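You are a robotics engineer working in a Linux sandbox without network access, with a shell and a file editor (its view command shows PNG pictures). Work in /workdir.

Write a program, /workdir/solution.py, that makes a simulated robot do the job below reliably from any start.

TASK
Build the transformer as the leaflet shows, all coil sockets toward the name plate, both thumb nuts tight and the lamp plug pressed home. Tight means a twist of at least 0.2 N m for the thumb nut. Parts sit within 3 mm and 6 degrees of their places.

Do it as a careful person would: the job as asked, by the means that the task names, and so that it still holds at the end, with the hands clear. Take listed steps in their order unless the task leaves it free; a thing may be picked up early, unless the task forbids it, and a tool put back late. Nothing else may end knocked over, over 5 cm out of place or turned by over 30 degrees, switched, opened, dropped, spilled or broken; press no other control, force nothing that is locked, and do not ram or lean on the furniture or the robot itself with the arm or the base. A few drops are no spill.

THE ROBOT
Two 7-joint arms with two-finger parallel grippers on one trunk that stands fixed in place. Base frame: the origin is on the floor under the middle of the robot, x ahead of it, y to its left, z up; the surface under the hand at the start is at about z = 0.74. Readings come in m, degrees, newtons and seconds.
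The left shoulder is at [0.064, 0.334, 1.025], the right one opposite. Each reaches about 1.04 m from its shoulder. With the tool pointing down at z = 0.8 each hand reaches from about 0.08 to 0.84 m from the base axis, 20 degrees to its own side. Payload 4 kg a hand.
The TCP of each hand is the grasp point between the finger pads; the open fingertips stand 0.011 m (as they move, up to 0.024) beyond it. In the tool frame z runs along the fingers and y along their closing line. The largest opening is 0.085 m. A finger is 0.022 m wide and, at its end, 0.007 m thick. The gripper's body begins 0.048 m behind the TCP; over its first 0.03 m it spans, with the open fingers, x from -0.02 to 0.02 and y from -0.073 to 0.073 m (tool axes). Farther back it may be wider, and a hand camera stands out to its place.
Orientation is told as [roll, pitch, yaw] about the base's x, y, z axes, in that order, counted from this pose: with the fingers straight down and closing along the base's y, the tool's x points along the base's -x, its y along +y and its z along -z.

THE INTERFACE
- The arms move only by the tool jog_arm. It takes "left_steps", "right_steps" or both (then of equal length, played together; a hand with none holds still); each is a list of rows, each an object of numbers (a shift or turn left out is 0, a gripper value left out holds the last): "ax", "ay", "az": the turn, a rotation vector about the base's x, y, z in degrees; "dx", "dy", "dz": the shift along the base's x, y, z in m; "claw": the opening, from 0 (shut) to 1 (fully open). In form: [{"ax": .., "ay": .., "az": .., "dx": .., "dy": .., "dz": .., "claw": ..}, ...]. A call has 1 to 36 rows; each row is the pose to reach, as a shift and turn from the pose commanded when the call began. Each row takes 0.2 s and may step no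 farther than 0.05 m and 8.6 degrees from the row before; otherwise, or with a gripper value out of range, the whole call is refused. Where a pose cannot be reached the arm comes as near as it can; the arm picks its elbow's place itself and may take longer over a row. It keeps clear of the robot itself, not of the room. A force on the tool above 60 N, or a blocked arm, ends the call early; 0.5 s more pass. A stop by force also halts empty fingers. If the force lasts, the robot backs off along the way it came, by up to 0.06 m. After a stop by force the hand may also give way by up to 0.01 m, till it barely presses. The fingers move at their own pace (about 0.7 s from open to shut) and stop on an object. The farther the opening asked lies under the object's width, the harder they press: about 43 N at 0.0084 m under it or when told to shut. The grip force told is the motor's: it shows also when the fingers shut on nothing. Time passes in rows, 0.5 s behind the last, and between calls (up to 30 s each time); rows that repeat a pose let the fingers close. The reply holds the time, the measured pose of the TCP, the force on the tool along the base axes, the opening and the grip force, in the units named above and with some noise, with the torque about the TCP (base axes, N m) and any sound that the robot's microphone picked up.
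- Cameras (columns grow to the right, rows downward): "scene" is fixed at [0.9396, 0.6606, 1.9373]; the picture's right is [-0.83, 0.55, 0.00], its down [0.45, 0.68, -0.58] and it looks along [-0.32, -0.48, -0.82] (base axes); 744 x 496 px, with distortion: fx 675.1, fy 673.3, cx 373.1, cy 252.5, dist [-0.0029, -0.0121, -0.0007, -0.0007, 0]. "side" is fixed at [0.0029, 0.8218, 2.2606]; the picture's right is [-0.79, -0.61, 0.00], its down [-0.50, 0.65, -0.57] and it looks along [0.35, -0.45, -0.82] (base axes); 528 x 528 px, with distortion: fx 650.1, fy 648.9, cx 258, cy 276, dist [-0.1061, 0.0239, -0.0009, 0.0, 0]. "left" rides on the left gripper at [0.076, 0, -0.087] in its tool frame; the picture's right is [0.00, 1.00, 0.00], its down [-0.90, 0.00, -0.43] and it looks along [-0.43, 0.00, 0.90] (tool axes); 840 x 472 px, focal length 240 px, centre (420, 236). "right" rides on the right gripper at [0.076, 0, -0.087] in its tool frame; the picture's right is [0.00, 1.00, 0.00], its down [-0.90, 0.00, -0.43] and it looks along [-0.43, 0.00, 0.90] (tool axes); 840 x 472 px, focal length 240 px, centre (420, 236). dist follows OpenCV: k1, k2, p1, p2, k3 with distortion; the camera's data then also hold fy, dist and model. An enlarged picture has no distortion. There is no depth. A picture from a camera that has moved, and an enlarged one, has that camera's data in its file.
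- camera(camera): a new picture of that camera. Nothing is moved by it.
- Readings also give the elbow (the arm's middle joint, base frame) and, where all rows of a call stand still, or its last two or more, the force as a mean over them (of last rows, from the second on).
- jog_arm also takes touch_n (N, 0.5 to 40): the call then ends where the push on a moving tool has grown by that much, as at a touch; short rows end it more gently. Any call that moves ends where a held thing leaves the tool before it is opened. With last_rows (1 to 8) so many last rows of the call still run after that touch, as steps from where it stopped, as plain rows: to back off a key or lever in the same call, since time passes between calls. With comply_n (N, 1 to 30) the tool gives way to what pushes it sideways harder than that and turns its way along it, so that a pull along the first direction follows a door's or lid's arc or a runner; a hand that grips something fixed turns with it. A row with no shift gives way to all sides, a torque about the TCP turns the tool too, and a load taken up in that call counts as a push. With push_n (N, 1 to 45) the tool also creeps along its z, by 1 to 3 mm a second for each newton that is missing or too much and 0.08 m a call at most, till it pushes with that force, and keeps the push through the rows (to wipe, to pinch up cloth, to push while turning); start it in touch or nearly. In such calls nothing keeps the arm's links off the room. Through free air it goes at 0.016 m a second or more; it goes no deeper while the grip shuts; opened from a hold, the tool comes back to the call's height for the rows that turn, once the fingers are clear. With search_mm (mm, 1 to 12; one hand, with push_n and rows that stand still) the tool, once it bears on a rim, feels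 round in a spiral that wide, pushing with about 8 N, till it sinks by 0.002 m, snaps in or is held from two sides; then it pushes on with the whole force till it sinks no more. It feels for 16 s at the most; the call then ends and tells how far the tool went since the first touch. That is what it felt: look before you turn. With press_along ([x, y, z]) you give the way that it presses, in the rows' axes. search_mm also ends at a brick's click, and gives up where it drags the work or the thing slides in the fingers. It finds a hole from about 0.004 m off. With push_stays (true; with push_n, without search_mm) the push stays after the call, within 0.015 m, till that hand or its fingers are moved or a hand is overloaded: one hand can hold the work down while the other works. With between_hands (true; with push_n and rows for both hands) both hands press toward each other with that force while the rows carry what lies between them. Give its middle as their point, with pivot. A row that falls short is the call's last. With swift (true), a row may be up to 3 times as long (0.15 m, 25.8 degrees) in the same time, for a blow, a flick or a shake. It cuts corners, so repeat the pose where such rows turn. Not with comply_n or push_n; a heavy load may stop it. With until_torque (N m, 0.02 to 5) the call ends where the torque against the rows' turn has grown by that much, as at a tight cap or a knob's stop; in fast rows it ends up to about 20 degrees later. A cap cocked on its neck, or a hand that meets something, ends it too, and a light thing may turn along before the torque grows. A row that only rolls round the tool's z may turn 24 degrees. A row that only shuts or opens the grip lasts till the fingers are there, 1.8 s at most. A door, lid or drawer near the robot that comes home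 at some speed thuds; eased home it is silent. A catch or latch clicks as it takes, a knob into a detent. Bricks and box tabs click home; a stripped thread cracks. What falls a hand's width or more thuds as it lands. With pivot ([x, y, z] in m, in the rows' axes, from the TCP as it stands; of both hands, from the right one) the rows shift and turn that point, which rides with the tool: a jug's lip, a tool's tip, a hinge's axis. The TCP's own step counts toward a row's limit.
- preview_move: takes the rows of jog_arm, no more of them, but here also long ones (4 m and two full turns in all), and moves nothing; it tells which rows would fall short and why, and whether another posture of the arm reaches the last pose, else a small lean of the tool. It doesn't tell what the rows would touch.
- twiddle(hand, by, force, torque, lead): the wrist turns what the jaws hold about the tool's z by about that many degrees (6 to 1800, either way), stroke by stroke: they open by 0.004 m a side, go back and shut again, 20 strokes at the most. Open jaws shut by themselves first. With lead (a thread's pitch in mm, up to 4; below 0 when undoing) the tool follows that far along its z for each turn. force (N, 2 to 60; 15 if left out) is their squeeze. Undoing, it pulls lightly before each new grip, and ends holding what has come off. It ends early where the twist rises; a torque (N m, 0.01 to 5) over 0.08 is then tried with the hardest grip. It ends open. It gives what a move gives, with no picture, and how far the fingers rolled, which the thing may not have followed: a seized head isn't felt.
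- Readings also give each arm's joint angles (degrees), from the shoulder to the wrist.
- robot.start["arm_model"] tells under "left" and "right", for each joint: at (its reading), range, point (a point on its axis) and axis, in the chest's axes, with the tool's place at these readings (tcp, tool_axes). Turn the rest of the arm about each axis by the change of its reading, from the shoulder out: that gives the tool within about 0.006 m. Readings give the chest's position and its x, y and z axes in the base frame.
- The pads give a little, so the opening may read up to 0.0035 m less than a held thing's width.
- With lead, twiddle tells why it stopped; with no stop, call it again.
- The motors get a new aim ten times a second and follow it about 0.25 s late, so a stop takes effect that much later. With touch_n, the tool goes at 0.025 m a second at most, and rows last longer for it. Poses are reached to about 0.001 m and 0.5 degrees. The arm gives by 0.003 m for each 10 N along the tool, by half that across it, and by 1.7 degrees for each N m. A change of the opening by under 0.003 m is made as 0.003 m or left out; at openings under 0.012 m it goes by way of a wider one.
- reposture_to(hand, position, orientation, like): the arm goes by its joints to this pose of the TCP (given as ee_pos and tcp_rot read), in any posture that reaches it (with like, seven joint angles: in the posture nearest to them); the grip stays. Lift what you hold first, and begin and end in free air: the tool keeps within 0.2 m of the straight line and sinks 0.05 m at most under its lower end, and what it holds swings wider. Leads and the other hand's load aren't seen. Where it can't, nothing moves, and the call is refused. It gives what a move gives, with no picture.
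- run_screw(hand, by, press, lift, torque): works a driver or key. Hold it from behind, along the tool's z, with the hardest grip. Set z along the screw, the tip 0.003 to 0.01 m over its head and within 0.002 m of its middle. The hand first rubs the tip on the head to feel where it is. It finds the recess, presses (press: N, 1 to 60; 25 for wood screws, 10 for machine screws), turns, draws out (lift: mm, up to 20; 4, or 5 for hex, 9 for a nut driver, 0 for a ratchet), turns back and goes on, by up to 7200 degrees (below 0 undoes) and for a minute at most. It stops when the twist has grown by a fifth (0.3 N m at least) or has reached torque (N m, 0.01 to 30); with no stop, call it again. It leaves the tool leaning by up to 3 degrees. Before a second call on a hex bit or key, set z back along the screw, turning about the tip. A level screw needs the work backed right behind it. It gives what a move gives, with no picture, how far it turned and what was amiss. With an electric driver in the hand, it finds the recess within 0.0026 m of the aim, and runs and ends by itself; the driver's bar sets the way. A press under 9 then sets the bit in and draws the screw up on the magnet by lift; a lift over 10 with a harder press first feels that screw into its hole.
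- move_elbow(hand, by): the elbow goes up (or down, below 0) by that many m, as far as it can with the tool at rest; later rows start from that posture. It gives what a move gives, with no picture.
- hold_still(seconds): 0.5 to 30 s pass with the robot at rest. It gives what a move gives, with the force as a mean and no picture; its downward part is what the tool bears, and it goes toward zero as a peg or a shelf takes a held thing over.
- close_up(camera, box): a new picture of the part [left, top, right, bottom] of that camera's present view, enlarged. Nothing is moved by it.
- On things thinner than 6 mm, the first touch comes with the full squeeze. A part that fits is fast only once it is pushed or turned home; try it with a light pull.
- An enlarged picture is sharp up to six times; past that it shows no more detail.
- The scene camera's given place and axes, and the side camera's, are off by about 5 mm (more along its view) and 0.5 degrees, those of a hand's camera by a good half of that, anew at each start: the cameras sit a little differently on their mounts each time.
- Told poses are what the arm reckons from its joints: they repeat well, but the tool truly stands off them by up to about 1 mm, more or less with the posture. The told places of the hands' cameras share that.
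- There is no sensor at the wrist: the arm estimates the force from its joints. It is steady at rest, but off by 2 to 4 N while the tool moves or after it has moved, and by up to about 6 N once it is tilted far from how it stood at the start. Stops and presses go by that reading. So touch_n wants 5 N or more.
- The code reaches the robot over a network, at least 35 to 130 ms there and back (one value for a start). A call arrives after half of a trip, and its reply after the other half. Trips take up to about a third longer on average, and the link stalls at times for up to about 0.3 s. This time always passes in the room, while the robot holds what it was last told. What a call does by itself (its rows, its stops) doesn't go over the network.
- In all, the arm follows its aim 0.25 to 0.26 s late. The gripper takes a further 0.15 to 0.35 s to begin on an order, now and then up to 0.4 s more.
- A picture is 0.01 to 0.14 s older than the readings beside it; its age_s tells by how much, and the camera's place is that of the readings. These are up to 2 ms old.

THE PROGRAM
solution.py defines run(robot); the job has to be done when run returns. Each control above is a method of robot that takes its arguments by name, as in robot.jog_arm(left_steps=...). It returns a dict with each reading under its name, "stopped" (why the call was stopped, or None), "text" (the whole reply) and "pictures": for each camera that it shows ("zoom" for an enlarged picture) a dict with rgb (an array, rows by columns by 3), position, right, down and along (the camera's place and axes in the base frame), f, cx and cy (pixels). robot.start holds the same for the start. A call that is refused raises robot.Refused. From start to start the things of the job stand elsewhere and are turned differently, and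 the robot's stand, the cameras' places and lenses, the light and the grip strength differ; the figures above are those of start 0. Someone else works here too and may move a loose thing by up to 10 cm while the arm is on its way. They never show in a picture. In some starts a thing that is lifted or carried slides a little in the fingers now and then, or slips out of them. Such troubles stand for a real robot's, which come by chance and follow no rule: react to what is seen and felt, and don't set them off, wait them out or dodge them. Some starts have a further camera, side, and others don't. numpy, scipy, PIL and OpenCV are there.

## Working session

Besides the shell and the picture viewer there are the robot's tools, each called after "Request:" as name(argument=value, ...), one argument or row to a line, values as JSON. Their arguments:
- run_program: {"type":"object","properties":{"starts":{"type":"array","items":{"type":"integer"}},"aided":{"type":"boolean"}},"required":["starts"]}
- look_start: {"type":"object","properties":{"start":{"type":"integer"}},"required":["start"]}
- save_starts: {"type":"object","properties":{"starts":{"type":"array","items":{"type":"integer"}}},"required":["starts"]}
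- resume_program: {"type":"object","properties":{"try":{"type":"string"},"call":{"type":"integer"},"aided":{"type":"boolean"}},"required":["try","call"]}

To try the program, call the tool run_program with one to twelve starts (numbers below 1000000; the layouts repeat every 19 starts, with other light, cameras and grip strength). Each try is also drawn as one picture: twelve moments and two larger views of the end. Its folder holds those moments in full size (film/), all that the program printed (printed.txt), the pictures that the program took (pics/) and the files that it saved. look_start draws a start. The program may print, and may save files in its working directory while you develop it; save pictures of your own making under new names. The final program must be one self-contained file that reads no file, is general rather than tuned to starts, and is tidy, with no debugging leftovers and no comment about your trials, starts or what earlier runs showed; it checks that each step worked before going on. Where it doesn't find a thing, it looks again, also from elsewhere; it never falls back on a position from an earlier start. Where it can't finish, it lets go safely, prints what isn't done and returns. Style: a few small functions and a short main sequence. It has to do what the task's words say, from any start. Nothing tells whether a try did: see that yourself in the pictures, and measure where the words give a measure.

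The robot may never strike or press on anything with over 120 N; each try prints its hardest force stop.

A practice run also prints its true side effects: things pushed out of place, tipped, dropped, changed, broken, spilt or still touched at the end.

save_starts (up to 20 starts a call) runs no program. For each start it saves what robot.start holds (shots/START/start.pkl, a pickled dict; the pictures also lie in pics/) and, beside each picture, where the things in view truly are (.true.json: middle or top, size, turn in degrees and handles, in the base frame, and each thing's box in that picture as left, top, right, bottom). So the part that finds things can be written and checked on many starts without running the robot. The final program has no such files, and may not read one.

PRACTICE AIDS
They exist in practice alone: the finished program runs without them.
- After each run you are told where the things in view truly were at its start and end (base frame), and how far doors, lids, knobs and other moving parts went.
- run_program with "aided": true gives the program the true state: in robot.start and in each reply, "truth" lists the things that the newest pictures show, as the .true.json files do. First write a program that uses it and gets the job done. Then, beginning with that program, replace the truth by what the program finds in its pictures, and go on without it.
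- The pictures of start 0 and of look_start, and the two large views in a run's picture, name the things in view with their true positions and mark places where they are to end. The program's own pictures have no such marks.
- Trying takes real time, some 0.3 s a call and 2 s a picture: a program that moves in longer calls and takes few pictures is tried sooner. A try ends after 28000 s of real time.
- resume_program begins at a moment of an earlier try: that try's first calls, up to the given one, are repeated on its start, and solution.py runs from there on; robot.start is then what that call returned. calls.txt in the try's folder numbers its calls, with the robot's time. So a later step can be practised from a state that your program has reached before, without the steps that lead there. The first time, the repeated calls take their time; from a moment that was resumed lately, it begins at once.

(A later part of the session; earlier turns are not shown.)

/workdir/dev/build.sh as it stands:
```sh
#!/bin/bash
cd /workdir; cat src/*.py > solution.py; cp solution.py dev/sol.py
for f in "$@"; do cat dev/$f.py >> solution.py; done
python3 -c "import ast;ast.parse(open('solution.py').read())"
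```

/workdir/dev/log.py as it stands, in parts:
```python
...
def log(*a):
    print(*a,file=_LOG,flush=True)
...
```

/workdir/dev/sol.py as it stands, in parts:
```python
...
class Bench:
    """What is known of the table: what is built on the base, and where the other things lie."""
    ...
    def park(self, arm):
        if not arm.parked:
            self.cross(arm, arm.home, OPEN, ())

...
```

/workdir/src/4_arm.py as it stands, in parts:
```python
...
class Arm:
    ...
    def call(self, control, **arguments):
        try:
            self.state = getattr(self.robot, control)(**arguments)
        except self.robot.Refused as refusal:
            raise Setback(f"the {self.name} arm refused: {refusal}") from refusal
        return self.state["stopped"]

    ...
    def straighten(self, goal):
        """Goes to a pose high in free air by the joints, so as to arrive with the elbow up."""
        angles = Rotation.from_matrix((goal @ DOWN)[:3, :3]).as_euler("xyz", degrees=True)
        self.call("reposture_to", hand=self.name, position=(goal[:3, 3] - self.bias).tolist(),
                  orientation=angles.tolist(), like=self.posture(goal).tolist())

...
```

```bash
cd /workdir && cat src/7_*.py; cat dev/log.py
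```

```text
# ---------------------------------------------------------------- handling parts

ON_TABLE, ASLANT = (4, 4, 0.3, 0.1, 0.1, 5), (5, 5, 5, 9, 9, 6)
IN_HAND = (2, 0.3, 2, 0.4, 4, 0.4)
GUIDED, LAID = (0.2, 0.2, 2, 0.3, 0.5, 2), (2, 2, 0.1, 0.1, 0.1, 2)
GOOD_FIT = 0.44
QUARTERS = (0, 90, 180, 270)
TWIST = 0.35
SHOULDER = 0.02  # the height of the plug's body


def close_look(arm, shape, pose):
    return arm.look(carry(pose, shape.middle + 1.3 * (shape.skin - shape.middle)))


def inspect(bench, arm, name):
    """Measures a loose part from close by; wide pictures may have taken one of its sides for another."""
    shape, pose = STEPS[name].kind.shape, bench.loose[name]
    guesses = [nudged(pose @ frame(shape.middle), np.r_[0 * Z, turn * Z]) @ frame(-shape.middle) for turn in QUARTERS]
    found = best_fit([close_look(arm, shape, pose)], shape, guesses, ON_TABLE, bench.things(arm, name))
    if found.quality < GOOD_FIT:
        raise Setback(f"the {name} isn't where it was")
    bench.loose[name] = found.pose


def walk_round(bench, name):
    """Looks at a part from four sides to see how it lies, as it may have fallen over; forgets it if it isn't there."""
    kind, pose, views = STEPS[name].kind, bench.loose[name], []
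    middle, foot = carry(pose, kind.shape.middle), carry(pose, kind.shape.skin)[:, 2].min()
    arm = min(bench.arms, key=lambda arm: np.linalg.norm(middle - arm.shoulder))
    for turn in QUARTERS:
        spot = tool(middle + 0.08 * Z, heading(middle - arm.shoulder) + 45 + turn) @ frame(0.04 * X)
        bench.travel(arm, bench.clear(arm, spot), OPEN)
        views.append(arm.look(around(pose, kind.shape, 0.04)))
    yaw = heading(min(pose[:3, :3].T, key=lambda axis: abs(axis[2])))
    guesses = [lying(kind.shape, rest, (*middle[:2], foot), yaw + turn) for rest in kind.rests for turn in QUARTERS]
    level, aslant = (best_fit(views, kind.shape, guesses, spread, bench.things(arm, name)) for spread in (ON_TABLE, ASLANT))
    found = aslant if aslant.evidence > 1.15 * level.evidence else level
    if found.evidence > 0:
        bench.loose[name] = found.pose
    else:
        bench.blanks.append((name, bench.loose.pop(name)))


def lower(arm, goal, force=10):
    """Brings the hand down till it is at the goal or is held back; tells by how much it is still too high."""
    near = raised(goal, np.clip(arm.pose[2, 3] - goal[2, 3], 0, 0.005))
    arm.play(arm.line(arm.pose, near, 0.004) + arm.line(near, goal, 0.0015) + [goal] * 2, touch_n=force)
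    return arm.pose[2, 3] - goal[2, 3]


def push_down(arm, force, rows, **options):
    arm.play([arm.pose] * rows, push_n=force, press_along=[0, 0, -1], **options)


def rise(arm, by):
    """Takes the hand straight up; after a push, the first call does little more than take the load off."""
    goal = arm.drawn_in(raised(arm.pose, by))
    for _ in range(2):
        if apart(arm.pose, goal)[0] > 0.003:
            arm.play(arm.line(arm.pose, goal, 0.01) + [goal] * 2)


def check_grip(name, grasp):
    if not grasp.arm.grips(grasp.width):
        raise Setback(f"the {name} isn't in the fingers")


def measure_hold(name, grasp, view):
    """How the part sits in the fingers; it may have slid down between them."""
    guesses = [frame(-slid * view.hand[2, :3] * [1, 0, 1]) @ grasp.hold for slid in np.arange(0, 0.025, 0.005)]
    found = best_fit([view], STEPS[name].kind.shape, guesses, IN_HAND, axes=view.hand)
    if found.quality < GOOD_FIT:
        raise Setback(f"the {name} isn't seen in the fingers")
    return grasp._replace(hold=found.pose)


def on_base(arm, pose):
    return (abs(carry(inv(arm.base), pose[:3, 3])[:2]) < (0.045, 0.09)).all()


def drag(bench, name):
    """Draws a part that is shut in out into the open, with the fingertips on top of it."""
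    arm, at, shift = plan_drag(bench, name)
    bench.travel(arm, raised(at, 0.025), TIPS_GAP)
    lower(arm, raised(at, -0.01), 5)
    arm.play(arm.line(arm.pose, frame(shift) @ arm.pose, 0.003), push_n=6, press_along=[0, 0, -1])
    rise(arm, 0.04)
    bench.loose[name] = frame(shift) @ bench.loose[name]


def size_up(bench, name):
    """Looks at a loose part from over the grasp that it calls for; gives that grasp and where to put the part."""
    rests, watcher = STEPS[name].kind.rests, None
    for _ in range(5):
        grasp, goal = plan(bench, name, bench.loose[name], rests) or (None, None)
        if grasp and watcher and grasp.arm is watcher[0] and apart(grasp.pose, watcher[1])[1] < 30:
            return grasp, goal
        if watcher and not grasp:
            drag(bench, name)
        watcher = (grasp or plan_drag(bench, name))[:2]
        bench.travel(watcher[0], bench.clear(watcher[0], raised(watcher[1], 0.07)), OPEN)
        inspect(bench, watcher[0], name)
    raise Setback(f"no good grasp is found for the {name}")


def pick(bench, name):
    """Takes a loose part up; gives the grasp and the pose that it is to be put in."""
    grasp, goal = size_up(bench, name)
    arm, pose = grasp.arm, bench.loose[name]
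    bench.travel(arm, raised(grasp.pose, 0.035), opening(bench, name, grasp, pose, grasp.pose))
    if lower(arm, grasp.pose) > 0.002:
        raise Setback(f"the fingers met something on the way to the {name}")
    arm.set_gap(grasp.width - 0.011)
    check_grip(name, grasp)
    grasp = measure_hold(name, grasp, arm.look(carry(pose, STEPS[name].kind.shape.skin)))
    bench.held = name, grasp
    del bench.loose[name]
    rise(arm, 0.035 + STEPS[name].slide * MM * on_base(arm, pose))
    check_grip(name, grasp)
    return grasp, goal


def release(bench, arm):
    arm.set_gap(min(OPEN, arm.gap + 0.009))
    bench.held = None
    rise(arm, 0.05)


def lay_down(bench, name, grasp, goal):
    """Puts the held part on the table."""
    arm, at = grasp.arm, goal @ inv(grasp.hold)
    bench.travel(arm, raised(at, 0.033), load=[(STEPS[name].kind.shape, grasp.hold)])
    lower(arm, raised(at, -0.001))
    release(bench, arm)
    bench.loose[name] = goal


def around(pose, shape, margin=0.05):
    """Points that a picture must hold to show a thing with its surroundings."""
    return carry(pose, np.vstack([shape.skin, shape.middle + margin * np.r_[np.eye(3), -np.eye(3)]]))


def footing(bench, arm, name, view, covers):
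    """The base's pose by this picture; for the plug, the pose that goes with the coil whose sockets take it."""
    if STEPS[name].kind is not PLUG:
        return base_as_seen(bench, arm, view, covers)
    others = [thing for thing in bench.standing(arm) if thing[0] is not YELLOW.shape] + covers
    found = fit_pose([view], YELLOW.shape, arm.base @ bench.built["yellow coil"], (1, 1, 0.5, 0.3, 0.5, 1.5), others)
    return found.pose @ inv(seat_of("yellow coil"))


def hover(bench, name, seat):
    """Brings the held part just over the way into its seat, by eye; gives the hand's pose with the part home."""
    grasp, step = bench.held[1], STEPS[name]
    arm, shape = grasp.arm, step.kind.shape
    bench.travel(arm, raised(seat @ inv(grasp.hold), step.slide * MM + 0.03), load=[(shape, grasp.hold)])
    view = arm.look(np.vstack([around(seat, shape), carry(arm.pose @ grasp.hold, shape.skin)]))
    grasp = measure_hold(name, grasp, view)
    bench.held = name, grasp
    at = footing(bench, arm, name, view, [(shape, view.hand @ grasp.hold)]) @ inv(arm.base) @ seat @ inv(grasp.hold)
    arm.go(raised(at, step.slide * MM + 0.006), 0.008)
    return at


def insert(bench, name, seat):
    """Slides the held part into its seat as far as a light push takes it, and lets go."""
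    grasp, step = bench.held[1], STEPS[name]
    arm = grasp.arm
    for _ in range(3):
        at = hover(bench, name, seat)
        end = raised(at, step.proud * MM)
        if lower(arm, raised(end, -0.002), 18) > 0.004 and arm.grips(grasp.width):
            push_down(arm, 15, 3, search_mm=4)
        check_grip(name, grasp)
        if arm.pose[2, 3] - end[2, 3] < 0.0025:
            return release(bench, arm)
        rise(arm, at[2, 3] + step.slide * MM + 0.02 - arm.pose[2, 3])
    raise Setback(f"the {name} doesn't go into its place")


def fetch(bench, name):
    """Takes a loose part to its seat, by way of free spots where it has to be taken anew."""
    for _ in range(5):
        grasp, goal = pick(bench, name)
        if on_base(grasp.arm, goal):
            return insert(bench, name, goal)
        lay_down(bench, name, grasp, goal)
    raise Setback(f"the {name} doesn't come to lie right")


def see_in_seat(bench, name):
    """The arm that looked and the part's pose in the base's axes; that is None unless it is in its seat or on the way in."""
    step, seat = STEPS[name], seat_of(name)
    arm, shape = min(bench.arms, key=lambda arm: arm.parked), step.kind.shape
    yaw = 0 if step.kind is PLUG else heading(arm.pose[:, 1]) - 90
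    bench.travel(arm, bench.clear(arm, tool(carry(arm.base @ seat, (shape.high + 0.055) * Z), yaw)), OPEN)
    view = arm.look(around(arm.base @ seat, shape))
    base = footing(bench, arm, name, view, [(shape, arm.base @ seat)])
    guesses = [base @ raised(seat, up * MM) for up in range(0, step.slide + 1, 5)]
    found = best_fit([view], shape, guesses, GUIDED if step.slide else LAID, bench.standing(arm))
    return arm, inv(base) @ found.pose if found.quality > GOOD_FIT else None


def screw_down(bench, arm, pose):
    """Turns a nut that sits on its stud till it is tight."""
    point, _, width = NUT.pinches[0]
    at = tool(carry(arm.base @ pose, point + (fingertip(width) - BITE) * Z), heading(arm.to_wrist(arm.base @ pose)) + 240)
    bench.travel(arm, raised(at, 0.03), width + 0.012)
    if lower(arm, at) > 0.002:
        raise Setback("the fingers met something on the way to the nut")
    for _ in range(6):
        stopped = arm.call("twiddle", hand=arm.name, by=900, lead=1, torque=TWIST)
        if stopped:
            break
    rise(arm, 0.05)
    if "torque asked for" not in (stopped or ""):
        raise Setback(f"the nut doesn't get tight: {stopped}")


def press_home(bench, arm, pose):
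    """Presses on the plug's shoulders, with a finger on either side of the bulb, till it snaps in."""
    gap = 0.02
    at = tool(carry(arm.base @ pose, (SHOULDER + fingertip(gap)) * Z), 0)
    bench.travel(arm, raised(at, 0.03), gap)
    lower(arm, raised(at, -0.003), 6)
    for force in range(20, 46, 5):
        push_down(arm, force, 10)
        if "snap" in arm.state["text"]:
            break
    rise(arm, 0.04)


def sits_right(name, pose):
    off = inv(seat_of(name)) @ pose
    return np.linalg.norm(off[:2, 3]) < 0.002 and abs(off[2, 3]) < 0.003 and apart(LEVEL, off)[1] < 4


def build_in(bench, name):
    """Brings a part to its seat, fastens it if it is a nut or the plug, and checks by eye that it sits right."""
    for _ in range(3):
        if name in bench.loose:
            fetch(bench, name)
        arm, pose = see_in_seat(bench, name)
        if pose is not None and STEPS[name].proud:
            (press_home if STEPS[name].kind is PLUG else screw_down)(bench, arm, pose)
            arm, pose = see_in_seat(bench, name)
        if pose is None:
            raise Setback(f"the {name} isn't seen in its place")
        if sits_right(name, pose):
            bench.built[name] = pose
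            return
        if not STEPS[name].proud:
            bench.loose[name] = arm.base @ pose
    raise Setback(f"the {name} doesn't sit right")


def free_hands(bench):
    """Lays down what a hand still holds, turning it as little as possible, and takes the hands up from where they are."""
    if bench.held and bench.held[1].arm.grips(bench.held[1].width):
        name, grasp = bench.held
        spots = [spot for rest in STEPS[name].kind.rests for spot in stages(bench, name, rest) if can_put(bench, name, grasp, spot)]
        if not spots:
            raise Setback(f"there is no free spot for the {name}")
        lay_down(bench, name, grasp, min(spots, key=lambda spot: apart(spot, grasp.arm.pose @ grasp.hold)[1]))
    for arm in bench.arms:
        if not arm.parked:
            release(bench, arm)


def recover(bench, name, aside):
    """Frees the hands and looks the table over. A part that isn't found there is then sought in its seat."""
    free_hands(bench)
    look_again(bench, name, aside)
    if name in bench.loose:
        walk_round(bench, name)


def persist(bench, name):
    """Builds a part in, beginning anew after a setback."""
    for aside in (None,) + 2 * VIEWPOINTS:
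        try:
            if aside:
                recover(bench, name, aside)
            return build_in(bench, name)
        except Setback as setback:
            print(f"{name}: {setback}")
    raise Setback(f"the {name} can't be built in")


def withdraw(bench):
    """Empties the hands and takes them out of the way."""
    for _ in range(3):
        try:
            if bench.held:
                free_hands(bench)
            for arm in bench.arms:
                bench.park(arm)
            return
        except Setback as setback:
            print(setback)


def run(robot):
    bench = Bench(robot)
    try:
        take_stock(bench)
        for name in STEPS:
            persist(bench, name)
    except Setback as setback:
        print(f"{setback}; not done:", ", ".join(name for name in STEPS if name not in bench.built))
    withdraw(bench)


# ---- dev logging
import pickle, time, json, warnings; warnings.simplefilter("ignore")
np.set_printoptions(precision=2,suppress=True,linewidth=220)
_LOG=open('log.txt','w'); _N=[0]; _T0=time.time(); _SAVE=[True]
def log(*a):
    print(*a,file=_LOG,flush=True)
def ps(T): return f"{(T[:3,3]*1000).round(1)} {Rotation.from_matrix(T[:3,:3]).as_euler('xyz',degrees=True).round(2)}"
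def tp(T): return ps(T@DOWN)
_call=Arm.call
def call(self,control,**k):
    r=_call(self,control,**k); _N[0]+=1
    rows=k.get(self.name+'_steps'); opt={a:b for a,b in k.items() if not a.endswith('_steps') and a not in('like','position','orientation')}
    extra=[l for l in self.state['text'].split('\n') if not l.startswith(('t:','left_','right_','chest','left joints','right joints','stops so far'))]
    log(f"  #{_N[0]} t{self.state['t']} {self.name[0]} {control[:4]}{len(rows) if rows else ''} {opt or ''} -> {tp(self.pose)} F{self.read('ft_force')} M{self.read('moment')} g{self.gap*1000:.1f}/{self.read('finger_force')} q{self.read('joint angles').round().astype(int).tolist()} L{self.leeway(self.read('elbow')):.2f}",*[e[:150] for e in extra],'|S' if r else '')
    return r
Arm.call=call
_look=Arm.look
def look(self,points=None):
    v=_look(self,points); _N[0]+=1; v.n=_N[0]; log(f"  #{_N[0]} look {self.name} f={v.f:.0f}"); return v
Arm.look=look
def overlay(sight,x,img=None):
    view,shape,place,covers=sight; pose,eye=place(x),view.pose[:3,3]
    img=np.ascontiguousarray(view.rgb[:,:,::-1].astype(np.uint8)) if img is None else img
    seen=np.flatnonzero(shape.seen_from(carry(inv(pose),eye)))
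    for cover,at in covers: seen=seen[~cover.hides(carry(inv(at)@pose,shape.points[seen]),carry(inv(at),eye))]
    for u in view.pixels(carry(pose,shape.points[seen])):
        if abs(u).max()<5000: cv2.circle(img,(int(round(u[0]*8)),int(round(u[1]*8))),7,(255,0,255),-1,cv2.LINE_AA,3)
    return img
def sname(shape):
    for n,v in globals().items():
        if v is shape or isinstance(v,Kind) and v.shape is shape: return n
    return 'X'
_fit=fit; _BEST={}
def fit(sights,spread):
    t=time.time(); x,q=_fit(sights,spread)
    if _QUIET[0]: return x,q
    log(f"     fit {'+'.join(sname(s.shape) for s in sights)} q={q:.2f} x={x} n={len(gather(sights,x,0.5)[0])} {time.time()-t:.1f}s")
    for s in sights:
        key=f"f{getattr(s.view,'n',0):03d}_{sname(s.shape)}"
        if _SAVE[0] and q>=_BEST.get(key,0)-0.03: _BEST[key]=q; cv2.imwrite(key+'.jpg',overlay(s,x),[1,90])
    return x,q

_plan=plan; _D=[0]
def plan(bench,name,pose,rests):
    t=time.time(); _D[0]+=1
    try: r=_plan(bench,name,pose,rests)
    finally: _D[0]-=1
    if not _D[0]: log(f"   plan {name} at {ps(pose)}:",r and f"{r[0].arm.name} w{r[0].width*1000:.0f} {tp(r[0].pose)} -> {tp(r[1]@inv(r[0].hold))}",f"{time.time()-t:.1f}s")
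    return r
_fp=find_parts
def find_parts(bench,arm,views,sought=None):
    pickle.dump([(v.rgb.astype(np.uint8),v.f,v.centre,v.hand,v.pose) for v in views]+[arm.base,bench.leaflet,bench.built,sought],open(f'survey{_N[0]}.pkl','wb')); _fp(bench,arm,views,sought)
    log('   found',{n[:7]:(carry(p,STEPS[n].kind.shape.middle)*1000).round().astype(int).tolist() for n,p in bench.loose.items()})

def print(*a,file=None,flush=False,_p=print):
    if file is None: _p('>>',*a,file=_LOG,flush=True)
    _p(*a,file=file,flush=flush)
_REC=[]
_fit_pose=fit_pose
def fit_pose(views,shape,pose,spread,covers=(),axes=LEVEL):
    r=_fit_pose(views,shape,pose,spread,covers,axes); view=views[0]
    _REC.append(dict(n=view.n,f=view.f,centre=view.centre,hand=view.hand,pose=view.pose,gap=view.gap,shape=sname(shape),guess=pose,spread=spread,covers=[(sname(s),p) for s,p in covers],axes=axes,result=tuple(r),
        more=[dict(n=v.n,f=v.f,centre=v.centre,hand=v.hand,pose=v.pose,gap=v.gap) for v in views[1:]]))
    _ALL.append(r); return r
_ALL=[]; _best_fit=best_fit; _QUIET=[0]
def best_fit(views,shape,guesses,spread,covers=(),axes=LEVEL):
    _ALL.clear(); _QUIET[0]=1; t=time.time()
    try: r=_best_fit(views,shape,guesses,spread,covers,axes)
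    finally: _QUIET[0]=0
    other=max([f.evidence for f in _ALL if apart(f.pose,r.pose)[1]>20 or apart(f.pose,r.pose)[0]>.003],default=-999)
    k=[i for i,f in enumerate(_ALL) if f is r][0]
    log(f"     best {sname(shape)} of {len(guesses)} #{k} q={r.quality:.2f} e={r.evidence:.0f}/{other:.0f} {ps(r.pose)} d={(carry(r.pose,shape.middle)-carry(guesses[0],shape.middle))*1000} {time.time()-t:.1f}s")
    for v in views: cv2.imwrite(f"f{v.n:03d}_{sname(shape)}.jpg",overlay(Sight(v,shape,lambda x:axes@r.pose,[v.fingers,*covers]),0),[1,90])
    pickle.dump(_REC,open('fits.pkl','wb')); return r
_look2=Arm.look
def look(self,points=None):
    v=_look2(self,points); v.gap=self.gap; cv2.imwrite(f'v{v.n:03d}.png',v.rgb[:,:,::-1].astype(np.uint8),[16,1]); return v
Arm.look=look
def checkpoint(b):
    d=dict(arms=[{k:v for k,v in vars(a).items() if k!='robot'} for a in b.arms],bench={k:v for k,v in vars(b).items() if k not in('arms','held')},n=_N[0],
           held=b.held and (b.held[0],b.arms.index(b.held[1].arm),tuple(b.held[1][1:])))
    pickle.dump(d,open(f'ck{_N[0]}.pkl','wb')); log('checkpoint',_N[0])
def restore(robot):
    d=pickle.loads(_CK); b=Bench.__new__(Bench); vars(b).update(d['bench']); b.arms=[]; _N[0]=d['n']
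    for v in d['arms']:
        a=Arm.__new__(Arm); vars(a).update(v); a.robot=robot; b.arms.append(a)
        if a.name+'_ee_pos' in robot.start: a.state=robot.start
    b.held=d['held'] and (d['held'][0],Grasp(b.arms[d['held'][1]],*d['held'][2]))
    return b

_bi=build_in
def build_in(b,n):
    log('==',n); checkpoint(b); _bi(b,n); log('built',n,ps(b.built[n]))
_sis=see_in_seat
def see_in_seat(b,n):
    r=_sis(b,n); log('   in seat',r[1] is not None and ps(inv(seat_of(n))@r[1])); return r

_Bench_init=Bench.__init__; _TR={}
def _binit(self,robot):
    class Spy:
        Refused=robot.Refused; start=robot.start
        def __getattr__(s,k):
            def f(**a):
                r=getattr(robot,k)(**a)
                for t in r.get('truth') or []:
                    if isinstance(t,dict):
                        key=t['name']; val=(tuple(round(c*1000) for c in t.get('centre',())),t.get('yaw'),tuple(round(c*1000) for c in t.get('size',())))
                        if val not in _TR.setdefault(key,set()): _TR[key].add(val); log('       truth',key,*val,{k:v for k,v in t.items() if k not in('name','centre','yaw','size','box')} or '')
                return r
            return f
    _Bench_init(self,Spy())
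Bench.__init__=_binit
```

View /workdir/start0/pics/000_scene.png

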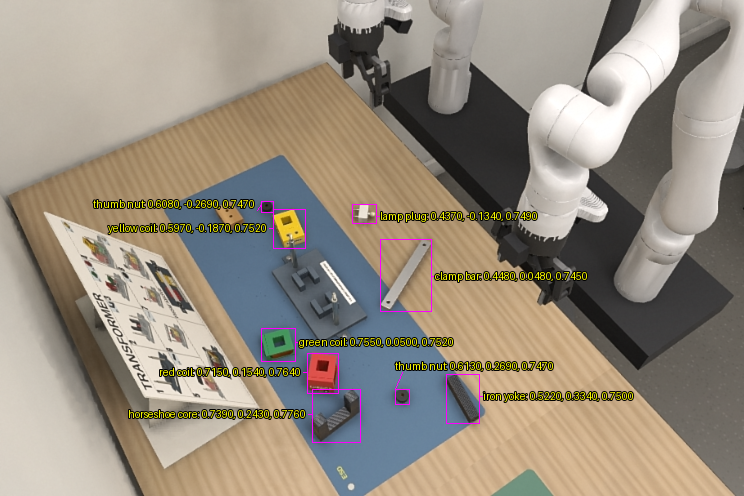

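```bash
cd /workdir && cat dev/pl.py dev/pl2.py dev/t_drop.py dev/sum.sh dev/resume.sh dev/ed.py; ls runs | tail -30; ls runs/019_start19 | head -50
```

```text
import pickle,sys,glob,time,re
sys.path.insert(0,'/workdir/dev')
from sol import *
from truth import layout
np.set_printoptions(precision=0,suppress=True,linewidth=200)
class R: pass
TN={'horseshoe core':'core','iron yoke':'yoke'}
def make(s):
    r=R(); r.start=dict(pickle.load(open(f'/workdir/shots/{s}/start.pkl','rb'))); b=Bench(r); L=layout(s)
    lf=[t for t in L if 'transformer leaflet' in t['name']]; res=[t for t in L if t['name']=='blue resistor']; h=[t for t in L if t['name']=='lamp holder']
    KN={1:(.635,.04),2:(.585,-.11),9:(.635,-.01),15:(.585,-.01),16:(.585,-.06)}
    c=KN[s] if s in KN else np.array(h[0]['centre'])+(-.055,.28,0) if h else np.array(res[0]['centre'])+(.098,-.617,0)
    for a in b.arms:
        a.base=frame((c[0],c[1],.74)); r.start[a.name+'_ee_pos']=a.home[:3,3]; r.start[a.name+'_tcp_rot']=[0,0,180]
    b.holder=frame((c[0]+.055,c[1]-.28,.74))
    LF={0:(850,-68,1),1:(843,118,-5),2:(792,-165,2),3:(774,-185,8),4:(850,50,-1),5:(781,-60,0),6:(792,-167,2),7:(790,100,-4),8:(849,-60,1),12:(857,140,-3),14:(840,130,9)}
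    if s in LF: b.leaflet=frame((LF[s][0]*MM,LF[s][1]*MM,.74),LF[s][2]*Z)@frame(turn=90*X)
    if lf: b.leaflet=frame((*lf[0]['centre'][:2],.74),(lf[0]['yaw']+90)*Z)@frame((-.097,0,0),90*X)
    nuts=sorted([t for t in L if t['name']=='thumb nut' and abs(t['centre'][1])<.5],key=lambda t:t['centre'][1])
    for t in L:
        n=TN.get(t['name'],t['name'])
        if n=='thumb nut': n='right nut' if t is nuts[0] else 'left nut'
        if n in STEPS: k=STEPS[n].kind; b.loose[n]=lying(k.shape,k.rests[0],np.array([*t['centre'][:2],.74]),t['yaw']+90)
    return b
def P(b,n):
    r=plan(b,n,b.loose[n],STEPS[n].kind.rests)
    if not r: a,at,sh=plan_drag(b,n); print('drag',a.name,at[:3,3]*1000,heading(at[:,1])-90,at[2,2]*100,sh*1000); b.loose[n]=frame(sh)@b.loose[n]; return P(b,n)
    return r
def desc(g,goal):
    at=goal@inv(g.hold); f=lambda T:f"{heading(T[:,1])-90:.0f}/{np.degrees(np.arccos(-T[2,2].clip(-1,1))):.0f}"
    return f"{g.arm.name[0]}{g.width*1000:.0f}:{f(g.pose)}>{f(at)}"
if __name__=='__main__':
  for s in range(19):
    b=make(s); out=[]; t=time.time()
    for n in STEPS:
        if n not in b.loose: out.append(n+' unseen'); b.built[n]=seat_of(n); continue
        try:
            g,goal=P(b,n); d=desc(g,goal)
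            if apart(goal,g.arm.base@seat_of(n))[0]>.005:
                b.loose[n]=goal; g,goal=P(b,n); d='*'+d+'+'+desc(g,goal)
        except Setback as e: d='FAIL'
        out.append(n[:3]+' '+d); del b.loose[n]; b.built[n]=seat_of(n)
    print(s,'leaf' if b.leaflet is not None else '',' '.join(out),f'{time.time()-t:.1f}s')
from pl import *
rng=np.random.default_rng(int(sys.argv[1]))
for n in sys.argv[2:] or ['core','red coil','green coil','yellow coil','left nut','lamp plug']:
  k=STEPS[n].kind
  for ri,rest in enumerate(k.rests):
    if not ri: continue
    s=int(rng.integers(19)); b=make(s); t=time.time()
    for m in STEPS:
        if m==n: break
        b.loose.pop(m,None); b.built[m]=seat_of(m)
    while True:
        p=lying(k.shape,rest,b.arms[0].base[:3,3]+(rng.uniform(-.2,.15),rng.uniform(-.3,.3),0),rng.uniform(0,360))
        if clearance(k.shape,p,b.things(b.arms[0],n))>0.01: break
    b.loose[n]=p; out=[]
    try:
        for _ in range(5):
            g,goal=P(b,n); out.append(desc(g,goal))
            if on_base(g.arm,goal): break
            b.loose[n]=goal
    except Setback as e: out.append('FAIL')
    print(n,ri,'layout',s,(p[:2,3]-b.arms[0].base[:2,3])*1000,' + '.join(out),f'{time.time()-t:.0f}s',flush=True)


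def run(robot):
    bench = Bench(robot); take_stock(bench); rng=np.random.default_rng(int(robot.start['left_ee_pos'][0]*1e4))
    for name in list(STEPS):
        try:
            grasp,goal=pick(bench,name); arm=grasp.arm; frac=rng.uniform(0.1,1.0)
            def follow(poses,gap=None,arm=arm):
                if len(poses)<6: return Arm.follow(arm,poses,gap)
                k=max(1,int(len(poses)*frac)); a=max(0,k-3)
                if a: Arm.follow(arm,poses[:a],gap)
                log('DROP',name,f'{frac:.2f} base',arm.base[:2,3]*1000,'part at',ps(poses[min(k+1,len(poses)-1)]@grasp.hold))
                P=(poses+poses[-1:]*4)[a:k+4]; start=arm.pose; rows=[]
                for i,p in enumerate(P):
                    m=np.r_[p[:3,3]-start[:3,3],turn_of(p@inv(start))]; rows.append(dict(zip(("dx","dy","dz","ax","ay","az"),m.tolist())))
                    if i>=k-a-1: rows[-1]['claw']=min(1,(grasp.width+.012)/OPEN)
                arm.call('jog_arm',**{arm.name+'_steps':rows}); raise Setback('dropped')
            for o in bench.arms:
                if o is not arm: bench.park(o)
            arm.follow=follow
            try: bench.travel(arm,raised(goal@inv(grasp.hold),STEPS[name].slide*MM+0.03),load=[(STEPS[name].kind.shape,grasp.hold)])
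            finally: del arm.follow
        except Setback as e: log('>>',name,e)
        for arm in bench.arms:
            if not arm.parked:
                arm.set_gap(min(OPEN,arm.gap+.01)); bench.held=None; rise(arm,0.10); arm.look()
        bench.loose.pop(name,None)
        bench.loose['zz'+name]=None; del bench.loose['zz'+name]
    look_again(bench,0.17); look_again(bench,0.06)
    for arm in bench.arms: bench.park(arm)
#!/bin/bash
for d in /workdir/runs/$1_*; do echo "--- $(basename $d) $(grep -E '^  #.* t[0-9]' $d/log.txt | tail -1 | cut -d' ' -f3-4) built $(grep -c '^built' $d/log.txt)"; grep -E "^>>|\|S" $d/log.txt | grep -v "torque asked" | sed -E 's/ q\[[^]]*\]//; s/ M\[[^]]*\]//; s/the force on the tool changed.*/touch/' | cut -c1-${2:-230}; done
#!/bin/bash
# resume.sh ckpath tails...
cd /workdir; ck=$1; shift
dev/build.sh log "$@"
python3 - "$ck" <<'P'
import sys,base64,zlib,pickle
d=pickle.load(open(sys.argv[1],'rb'))
for a in d['arms']:
    a['state']={k:v for k,v in a['state'].items() if k not in('pictures','arm_model','truth')}
open('/workdir/solution.py','a').write("\nimport base64,zlib\nopen('ck.pkl','wb').write(zlib.decompress(base64.b64decode(%r)))\n"%base64.b64encode(zlib.compress(pickle.dumps(d))).decode() if False else "\nimport base64,zlib\n_CK=zlib.decompress(base64.b64decode(%r))\n"%base64.b64encode(zlib.compress(pickle.dumps({**d,'arms':[{**a,'wide':{**a['wide'],'rgb':a['wide']['rgb']*0}} for a in d['arms']]}))).decode())
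P
def sub(f,a,b,n=1):
    f='/workdir/'+f; s=open(f).read(); assert s.count(a)==n,(f,a,s.count(a)); open(f,'w').write(s.replace(a,b))
def between(f,a,b,new):
    f='/workdir/'+f; s=open(f).read(); i=s.index(a); j=s.index(b,i) if b else len(s); open(f,'w').write(s[:i]+new+s[j:])
G,K,V,A,B,PL,W='src/1_geometry.py src/2_kit.py src/3_vision.py src/4_arm.py src/5_bench.py src/6_plan.py src/7_work.py'.split()
017_start10
017_start11
017_start13
017_start14
017_start15
017_start16
017_start17
017_start5
017_start6
017_start7
017_start8
017_start9
018_start13
018_start14
018_start16
018_start18
018_start6
018_start7
019_start19
019_start21
019_start22
019_start24
019_start25
019_start26
019_start28
019_start31
019_start32
019_start34
019_start35
019_start37
calls.txt
ck103.pkl
ck123.pkl
ck151.pkl
ck167.pkl
ck187.pkl
ck207.pkl
ck223.pkl
ck247.pkl
ck274.pkl
ck293.pkl
ck32.pkl
ck61.pkl
f011_PADS.jpg
f012_BASE.jpg
f015_PADS.jpg
f016_BASE.jpg
f027_PADS.jpg
f028_BASE.jpg
f031_PADS.jpg
f032_BASE.jpg
f039_CORE.jpg
f043_CORE.jpg
f072_CORE.jpg
f087_CORE.jpg
f091_CORE.jpg
f097_BASE.jpg
f097_CORE.jpg
f103_BASE.jpg
f103_CORE.jpg
f109_RED.jpg
f113_RED.jpg
f117_BASE.jpg
f117_CORE.jpg
f117_RED.jpg
f123_BASE.jpg
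f123_CORE.jpg
f123_RED.jpg
f131_GREEN.jpg
f135_GREEN.jpg
f154_GREEN.jpg
f158_GREEN.jpg
f161_BASE.jpg
f161_CORE.jpg
f161_GREEN.jpg
f161_RED.jpg
f167_BASE.jpg
f167_CORE.jpg
f167_GREEN.jpg
f167_RED.jpg
```

```bash
cd /workdir && for s in 19 26 34; do echo == $s; grep -n -B6 -m1 "fell short" runs/019_start$s/log.txt | sed -E 's/ F\[[^]]*\]//; s/ M\[[^]]*\]//' | cut -c1-260; done
```

```text
== 19
718-     fit PLUG q=0.18 x=[ 1.42  2.97 -0.    0.    0.   -2.06] n=197 0.1s
719-     fit PLUG q=0.16 x=[ 2.04  5.21 -0.03 -0.    0.    1.93] n=137 0.1s
720-     fit PLUG q=0.25 x=[-6.31  9.18 -0.08 -0.01  0.   -2.07] n=119 0.0s
721-     fit PLUG q=0.17 x=[-3.8  -3.05 -0.08 -0.01  0.   -2.98] n=132 0.1s
722-   plan lamp plug at [ 445.4 -140.1  748.1] [175.29 -89.96 146.22]: right w38 [ 426.2 -124.9  763.1] [  0.   -45.   -38.48] -> [579.3 -44.5 843.9] [  -0.05   44.88 -180.  ] 0.0s
723-  #278 t951.8 r jog_7  -> [ 426.2 -124.3  806.7] [ -0.1 -45.  -38.1] g55.9/0.2 q[98, 119, 126, 119, 98, -93, -24] L0.57 right hand out of reach, approached as far as the arm can: row 4 (row 4: the arm would meet the robot's body; short by 0.009 m and 0.0 d
724:>> lamp plug: the right hand didn't get through: it fell short
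== 26
631-       truth iron yoke (662, 140, 814) -5.0 (90, 20, 20) {'tilt': 0, 'foot_top_z': [0.804, 0.824]}
632-  #247 t494.7 l jog_14  -> [663.5 140.3 832.2] [ -0.1   0.3 174.8] g20.0/49.9 q[-2, 65, -54, 58, -131, -77, 142] L0.22 
633-       truth iron yoke (617, 80, 897) -56.0 (90, 20, 20) {'tilt': 0, 'foot_top_z': [0.887, 0.908]}
634-  #248 t497.8 l jog_14  -> [617.7  80.2 915.3] [ -0.2   0.4 124.2] g20.0/50.3 q[0, 77, -103, 58, -94, -107, 175] L0.23 left hand out of reach, approached as far as the arm can: row 11 (row 11: joint 7 at its end (1 is at the shoulder); short by 0.008 m and
635-       truth iron yoke (615, 79, 891) -57.0 (90, 20, 20) {'tilt': 0, 'foot_top_z': [0.881, 0.901]}
636-  #249 t498.8 l jog_6  -> [616.   79.6 908.7] [ -0.1   0.5 123.3] g20.0/49.8 q[2, 82, -113, 59, -84, -113, 175] L0.24 left hand out of reach, approached as far as the arm can: row 1 (row 1: joint 7 at its end (1 is at the shoulder); short by 0.014 m and 3.
637:>> yoke: the left hand didn't get through: it fell short
== 34
548-  #201 t848.1 l jog_8  -> [583.1  73.1 934.4] [ -1.   -0.5 -27.9] g38.3/0.0 q[5, 50, -47, 64, 34, 78, 161] L0.21 
549->> left nut: the nut doesn't get tight: None
550-  #202 t849.9 l jog_4  -> [583.6  74.2 934.4] [ -1.   -0.5 -27.9] g47.3/0.1 q[5, 50, -47, 64, 34, 78, 161] L0.21 
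551-  #203 t852.0 l jog_8  -> [582.8  73.5 984.2] [ -1.   -0.5 -27.9] g47.3/0.0 q[6, 48, -48, 58, 32, 85, 163] L0.22 
552-  #204 t854.4 l jog_14  -> [ 551.8   70.2 1000.2] [ -0.3  -0.5 -65. ] g85.3/0.1 q[2, 72, -113, 63, 83, 117, 175] L0.19 left hand out of reach, approached as far as the arm can: row 7 (row 7: joint 6, 7 at its end (1 is at the shoulder); short by 0.005 m an
553-  #205 t855.1 l jog_12  -> [ 550.9   70.7 1000.4] [ -0.3  -0.5 -65.5] g85.3/0.0 q[2, 72, -113, 63, 83, 117, 175] L0.19 left hand out of reach, approached as far as the arm can: row 1 (row 1: joint 6, 7 at its end (1 is at the shoulder); short by 0.005 m an
554:>> left nut: the left hand didn't get through: it fell short
```

```bash
cd /workdir && cat > dev/t_twist.py <<'E'


def run(robot):
    bench = Bench(robot)
    for arm in bench.arms: arm.straighten(arm.home)
    L,R=bench.arms
    cases=[(R,[426.2,-124.3,930],[0,-45,-38.1],[98,119,126,119,98,-93,-24]),
           (L,[616,79.6,950],[0,0,123.3],[2,82,-113,59,-84,-113,175]),
           (L,[551,70.7,1000],[0,0,-65.5],[2,72,-113,63,83,117,175]),
           (L,[663.5,140.3,930],[0,0,174.8],[-2,65,-54,58,-131,-77,142]),
           (R,[600,-100,950],[0,0,-123.3],[2,82,-113,59,-84,-113,175]),
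           (R,[600,-300,950],[0,0,65],[2,72,-113,63,83,117,175])]
    for arm,p,r,q in cases:
        log('== case',arm.name,p,r,q)
        try:
            arm.call('reposture_to',hand=arm.name,position=[c/1000 for c in p],orientation=r,like=q)
            log('twisted',arm.twisted)
            for _ in range(2):
                try: bench.park(arm)
                except Setback as e: log('>>',e)
            log('parked',arm.parked,'twisted',arm.twisted)
        except Setback as e: log('>>',e)
        if not arm.parked: arm.straighten(arm.home)
E
dev/build.sh log t_twist
```

```text
(no output)
```

Request:
run_program(
  starts=[2],
)

```text
start 2: the program ran to its end; ended at 189 s after 40 calls; force stops 0; side effects: none; picture: runs/020_start2/film.png
truly, at the start (base frame, m): horseshoe core middle [0.611, 0.287, 0.776], turned -110.0 degrees; red coil middle [0.761, 0.161, 0.764], turned -90.0 degrees; green coil middle [0.364, -0.095, 0.752], turned 73.0 degrees; yellow coil middle [0.558, -0.379, 0.752], turned 26.0 degrees; iron yoke middle [0.717, -0.173, 0.75], turned -136.0 degrees; clamp bar middle [0.483, 0.069, 0.745], turned 37.0 degrees; thumb nut middle [0.543, 0.175, 0.747], turned 176.0 degrees; thumb nut middle [0.526, -0.288, 0.747], turned 155.0 degrees; lamp plug middle [0.371, -0.244, 0.749], turned -58.0 degrees
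truly, at the end (base frame, m): horseshoe core middle [0.611, 0.287, 0.776], turned -110.0 degrees; red coil middle [0.761, 0.161, 0.764], turned -90.0 degrees; green coil middle [0.364, -0.095, 0.752], turned 73.0 degrees; yellow coil middle [0.558, -0.379, 0.752], turned 26.0 degrees; iron yoke middle [0.717, -0.173, 0.75], turned -136.0 degrees; clamp bar middle [0.483, 0.069, 0.745], turned 37.0 degrees; thumb nut middle [0.543, 0.175, 0.747], turned 176.0 degrees; thumb nut middle [0.526, -0.288, 0.747], turned 155.0 degrees; lamp plug middle [0.371, -0.244, 0.749], turned -58.0 degrees; blue resistor middle [0.487, 0.507, 0.765], turned -90.0 degrees; white link plug middle [0.549, 0.507, 0.765], turned -90.0 degrees; parts holder middle [0.58, 0.54, 0.75], turned -90.0 degrees; black transistor middle [0.611, 0.509, 0.765], turned -90.0 degrees
```

```bash
cd /workdir && sed -E 's/ F\[[^]]*\]//; s/ M\[[^]]*\]//' runs/020_start2/log.txt | cut -c1-230
```

```text
  #1 t6.6 l repo {'hand': 'left'} -> [ 300.1  459.9 1050.5] [  0.1   0.1 179.9] g85.1/0.1 q[-24, -4, 4, 110, 0, 74, 28] L0.21 
  #2 t13.2 r repo {'hand': 'right'} -> [ 299.9 -459.8 1049.4] [  -0.1   -0.1 -180. ] g85.1/0.0 q[-30, -4, -1, 110, 0, 74, 29] L0.21 
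== case right [426.2, -124.3, 930] [0, -45, -38.1] [98, 119, 126, 119, 98, -93, -24]
  #3 t23.2 r repo {'hand': 'right'} -> [ 426.5 -124.8  929.8] [  0.2 -44.8 -38.2] g85.1/0.1 q[97, 101, 132, 115, 113, -89, -15] L0.61 
twisted True
  #4 t24.1 r move {'hand': 'right', 'by': 0.3} -> [ 426.4 -124.6  929.9] [  0.3 -44.8 -38.3] g85.1/0.1 q[98, 99, 129, 115, 114, -86, -16] L0.61 right hand out of reach, approached as far as the arm can: row 1 
  #5 t25.8 r jog_5  -> [ 425.9 -125.4 1090.3] [  0.2 -44.9 -38.2] g85.1/0.1 q[95, 80, 139, 100, 128, -91, -13] L0.61 
  #6 t27.1 r jog_3  -> [ 479.8 -200.1 1089.1] [  0.1 -44.9 -38.2] g85.1/0.1 q[87, 76, 136, 105, 123, -83, -2] L0.61 
  #7 t37.8 r repo {'hand': 'right'} -> [ 479.5 -199.8 1089.7] [ -0.2   0.1 179.9] g85.1/0.1 q[16, 18, -1, 78, 0, 85, -17] L0.23 
  #8 t41.4 r jog_15  -> [ 322.5 -427.6 1057.6] [ -0.1  -0.2 179.9] g85.1/0.0 q[-6, -4, 14, 108, 1, 76, 19] L0.20 
  #9 t43.1 r jog_6  -> [ 300.7 -460.  1050.6] [  0.   -0.2 179.9] g85.1/0.1 q[-9, -4, 18, 110, 2, 75, 26] L0.20 
parked True twisted False
== case left [616, 79.6, 950] [0, 0, 123.3] [2, 82, -113, 59, -84, -113, 175]
  #10 t46.3 l repo {'hand': 'left'} -> [615.6  79.5 949.8] [ -0.2  -0.3 123.3] g85.1/0.1 q[24, 46, -1, 55, 1, 79, 32] L0.32 
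twisted False
  #11 t51.0 l jog_21  -> [ 372.4  372.3 1031.7] [  0.4   0.3 167. ] g85.1/0.1 q[5, 2, 14, 107, -1, 70, 22] L0.20 
  #12 t53.6 l jog_10  -> [ 299.6  460.4 1050.4] [  0.2   0.5 179.9] g85.1/0.1 q[-4, -5, 23, 111, 2, 74, 26] L0.20 
parked True twisted False
== case left [551, 70.7, 1000] [0, 0, -65.5] [2, 72, -113, 63, 83, 117, 175]
  #13 t61.8 l repo {'hand': 'left'} -> [ 550.6   71.  1000.2] [ -0.2  -0.1 -65.6] g85.1/0.0 q[2, 72, -111, 63, 82, 116, 176] L0.20 
twisted True
  #14 t62.7 l move {'hand': 'left', 'by': 0.3} -> [ 550.5   70.9 1000.4] [ -0.1  -0.1 -65.6] g85.1/0.1 q[2, 71, -111, 63, 82, 116, 176] L0.20 left hand out of reach, approached as far as the arm can: row 1 
  #15 t63.4 l jog_3  -> [ 549.3   70.2 1011. ] [ -0.1  -0.1 -65.1] g85.1/0.2 q[2, 70, -111, 62, 81, 117, 176] L0.20 left hand out of reach, approached as far as the arm can: row 1 (row 1: joint 6, 7 at its end (1 is at the shoulde
  #16 t65.1 l jog_5  -> [ 479.4  200.9 1090.2] [  0.   -0.2 -65.1] g85.1/0.2 q[-20, 58, -113, 76, 61, 116, 175] L0.07 
  #17 t75.8 l repo {'hand': 'left'} -> [ 479.8  200.2 1090.4] [  0.2  -0.1 179.7] g85.1/0.1 q[17, 18, 0, 77, 0, 85, -16] L0.23 
  #18 t79.3 l jog_15  -> [ 322.3  427.7 1057.5] [   0.1    0.2 -179.9] g85.1/0.0 q[-5, -4, 15, 108, 1, 76, 19] L0.20 
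  #19 t81.1 l jog_6  -> [ 300.4  459.6 1049.6] [   0.    -0.  -179.6] g85.1/0.2 q[-8, -5, 19, 110, 2, 74, 26] L0.20 
parked True twisted False
== case left [663.5, 140.3, 930] [0, 0, 174.8] [-2, 65, -54, 58, -131, -77, 142]
  #20 t93.6 l repo {'hand': 'left'} -> [663.1 140.6 930.4] [ -0.1   0.2 174.7] g85.1/0.1 q[0, 59, -56, 49, -134, -88, 147] L0.19 
twisted True
  #21 t95.6 l move {'hand': 'left', 'by': 0.3} -> [662.6 140.  931. ] [ -0.1   0.1 174.7] g85.1/0.1 q[10, 52, -22, 50, -163, -81, 159] L0.25 left hand out of reach, approached as far as the arm can: row 1 
  #22 t97.3 l jog_4  -> [ 662.5  140.5 1089.4] [  0.    0.1 174.7] g85.1/0.1 q[16, 58, -36, 5, -146, -117, 166] L0.29 
  #23 t99.5 l jog_5  -> [ 479.9  199.9 1089.4] [ -0.1   0.4 174.7] g85.1/0.0 q[-19, 28, -60, 76, -156, -89, 147] L0.13 
  #24 t118.3 l repo {'hand': 'left'} -> [ 480.1  200.4 1089.6] [  0.1   0.  180. ] g85.1/0.0 q[16, 18, -1, 77, 0, 85, -17] L0.23 
  #25 t121.9 l jog_15  -> [ 321.7  427.9 1058.3] [   0.1    0.1 -179.9] g85.1/0.1 q[-6, -4, 14, 108, 1, 76, 19] L0.20 
  #26 t123.6 l jog_6  -> [ 299.7  459.8 1050.5] [  -0.1   -0.1 -180. ] g85.1/0.1 q[-9, -5, 18, 110, 2, 74, 26] L0.20 
parked True twisted False
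== case right [600, -100, 950] [0, 0, -123.3] [2, 82, -113, 59, -84, -113, 175]
  #27 t134.5 r repo {'hand': 'right'} -> [ 600.  -100.6  950.2] [   0.    -0.1 -123.4] g85.1/0.0 q[-3, 72, -100, 60, -101, -108, 175] L0.17 
twisted True
  #28 t135.4 r move {'hand': 'right', 'by': 0.3} -> [ 600.  -100.5  950.5] [   0.1   -0.1 -123.4] g85.1/0.1 q[-3, 72, -100, 60, -101, -108, 175] L0.17 right hand out of reach, approached as far as the arm can: row 1 
  #29 t136.5 r jog_4  -> [ 598.  -100.   984.5] [   0.    -0.1 -123.4] g85.1/0.0 q[1, 74, -113, 57, -91, -118, 176] L0.19 right hand out of reach, approached as far as the arm can: row 2 (row 2: joint 6, 7 at its end (1 is at the 
  #30 t138.1 r jog_5  -> [ 479.2 -200.5 1090.2] [   0.4    0.4 -123.8] g85.1/0.0 q[-22, 55, -109, 77, -122, -113, 168] L0.06 
  #31 t150.6 r repo {'hand': 'right'} -> [ 480.4 -200.  1089.9] [  0.2   0.  179.9] g85.1/0.0 q[17, 18, 0, 77, 0, 85, -17] L0.23 
  #32 t154.1 r jog_15  -> [ 322.  -428.2 1057.4] [ -0.1   0.2 180. ] g85.1/0.1 q[-5, -4, 15, 108, 1, 76, 20] L0.20 
  #33 t155.9 r jog_6  -> [ 299.7 -459.8 1049.9] [   0.     0.1 -180. ] g85.1/0.1 q[-8, -5, 19, 110, 2, 74, 26] L0.20 
parked True twisted False
== case right [600, -300, 950] [0, 0, 65] [2, 72, -113, 63, 83, 117, 175]
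  #34 t165.0 r repo {'hand': 'right'} -> [ 599.5 -300.7  949.3] [ 0.2 -0.  65. ] g85.1/0.0 q[28, 42, 48, 75, 149, -76, 85] L0.33 
twisted True
  #35 t166.6 r move {'hand': 'right', 'by': 0.3} -> [ 599.6 -300.4  950.3] [ 0.1 -0.1 65. ] g85.1/0.1 q[17, 37, 25, 75, 165, -72, 74] L0.27 right hand out of reach, approached as far as the arm can: row 1 
  #36 t168.0 r jog_4  -> [ 599.4 -300.3 1089.4] [ 0.1 -0.  65. ] g85.1/0.1 q[18, 34, 33, 54, 162, -96, 73] L0.27 
  #37 t169.3 r jog_4  -> [ 479.4 -200.5 1090.4] [-0.1 -0.1 65. ] g85.1/0.0 q[39, 18, 32, 78, 170, -86, 57] L0.28 
  #38 t183.7 r repo {'hand': 'right'} -> [ 479.6 -199.6 1090. ] [   0.2    0.1 -179.9] g85.1/0.1 q[16, 18, -1, 77, 1, 85, -18] L0.23 
  #39 t187.2 r jog_15  -> [ 322.3 -428.3 1057.5] [  -0.5   -0.1 -179.9] g85.1/0.1 q[-6, -4, 14, 108, 0, 76, 20] L0.20 
  #40 t189.0 r jog_6  -> [ 300.7 -460.7 1049.8] [  -0.4   -0.2 -179.9] g85.1/0.0 q[-9, -4, 18, 110, 1, 75, 27] L0.20 
parked True twisted False
```

```bash
cd /workdir && dev/build.sh log && cp -r src /tmp/src_021
```

```text
(no output)
```

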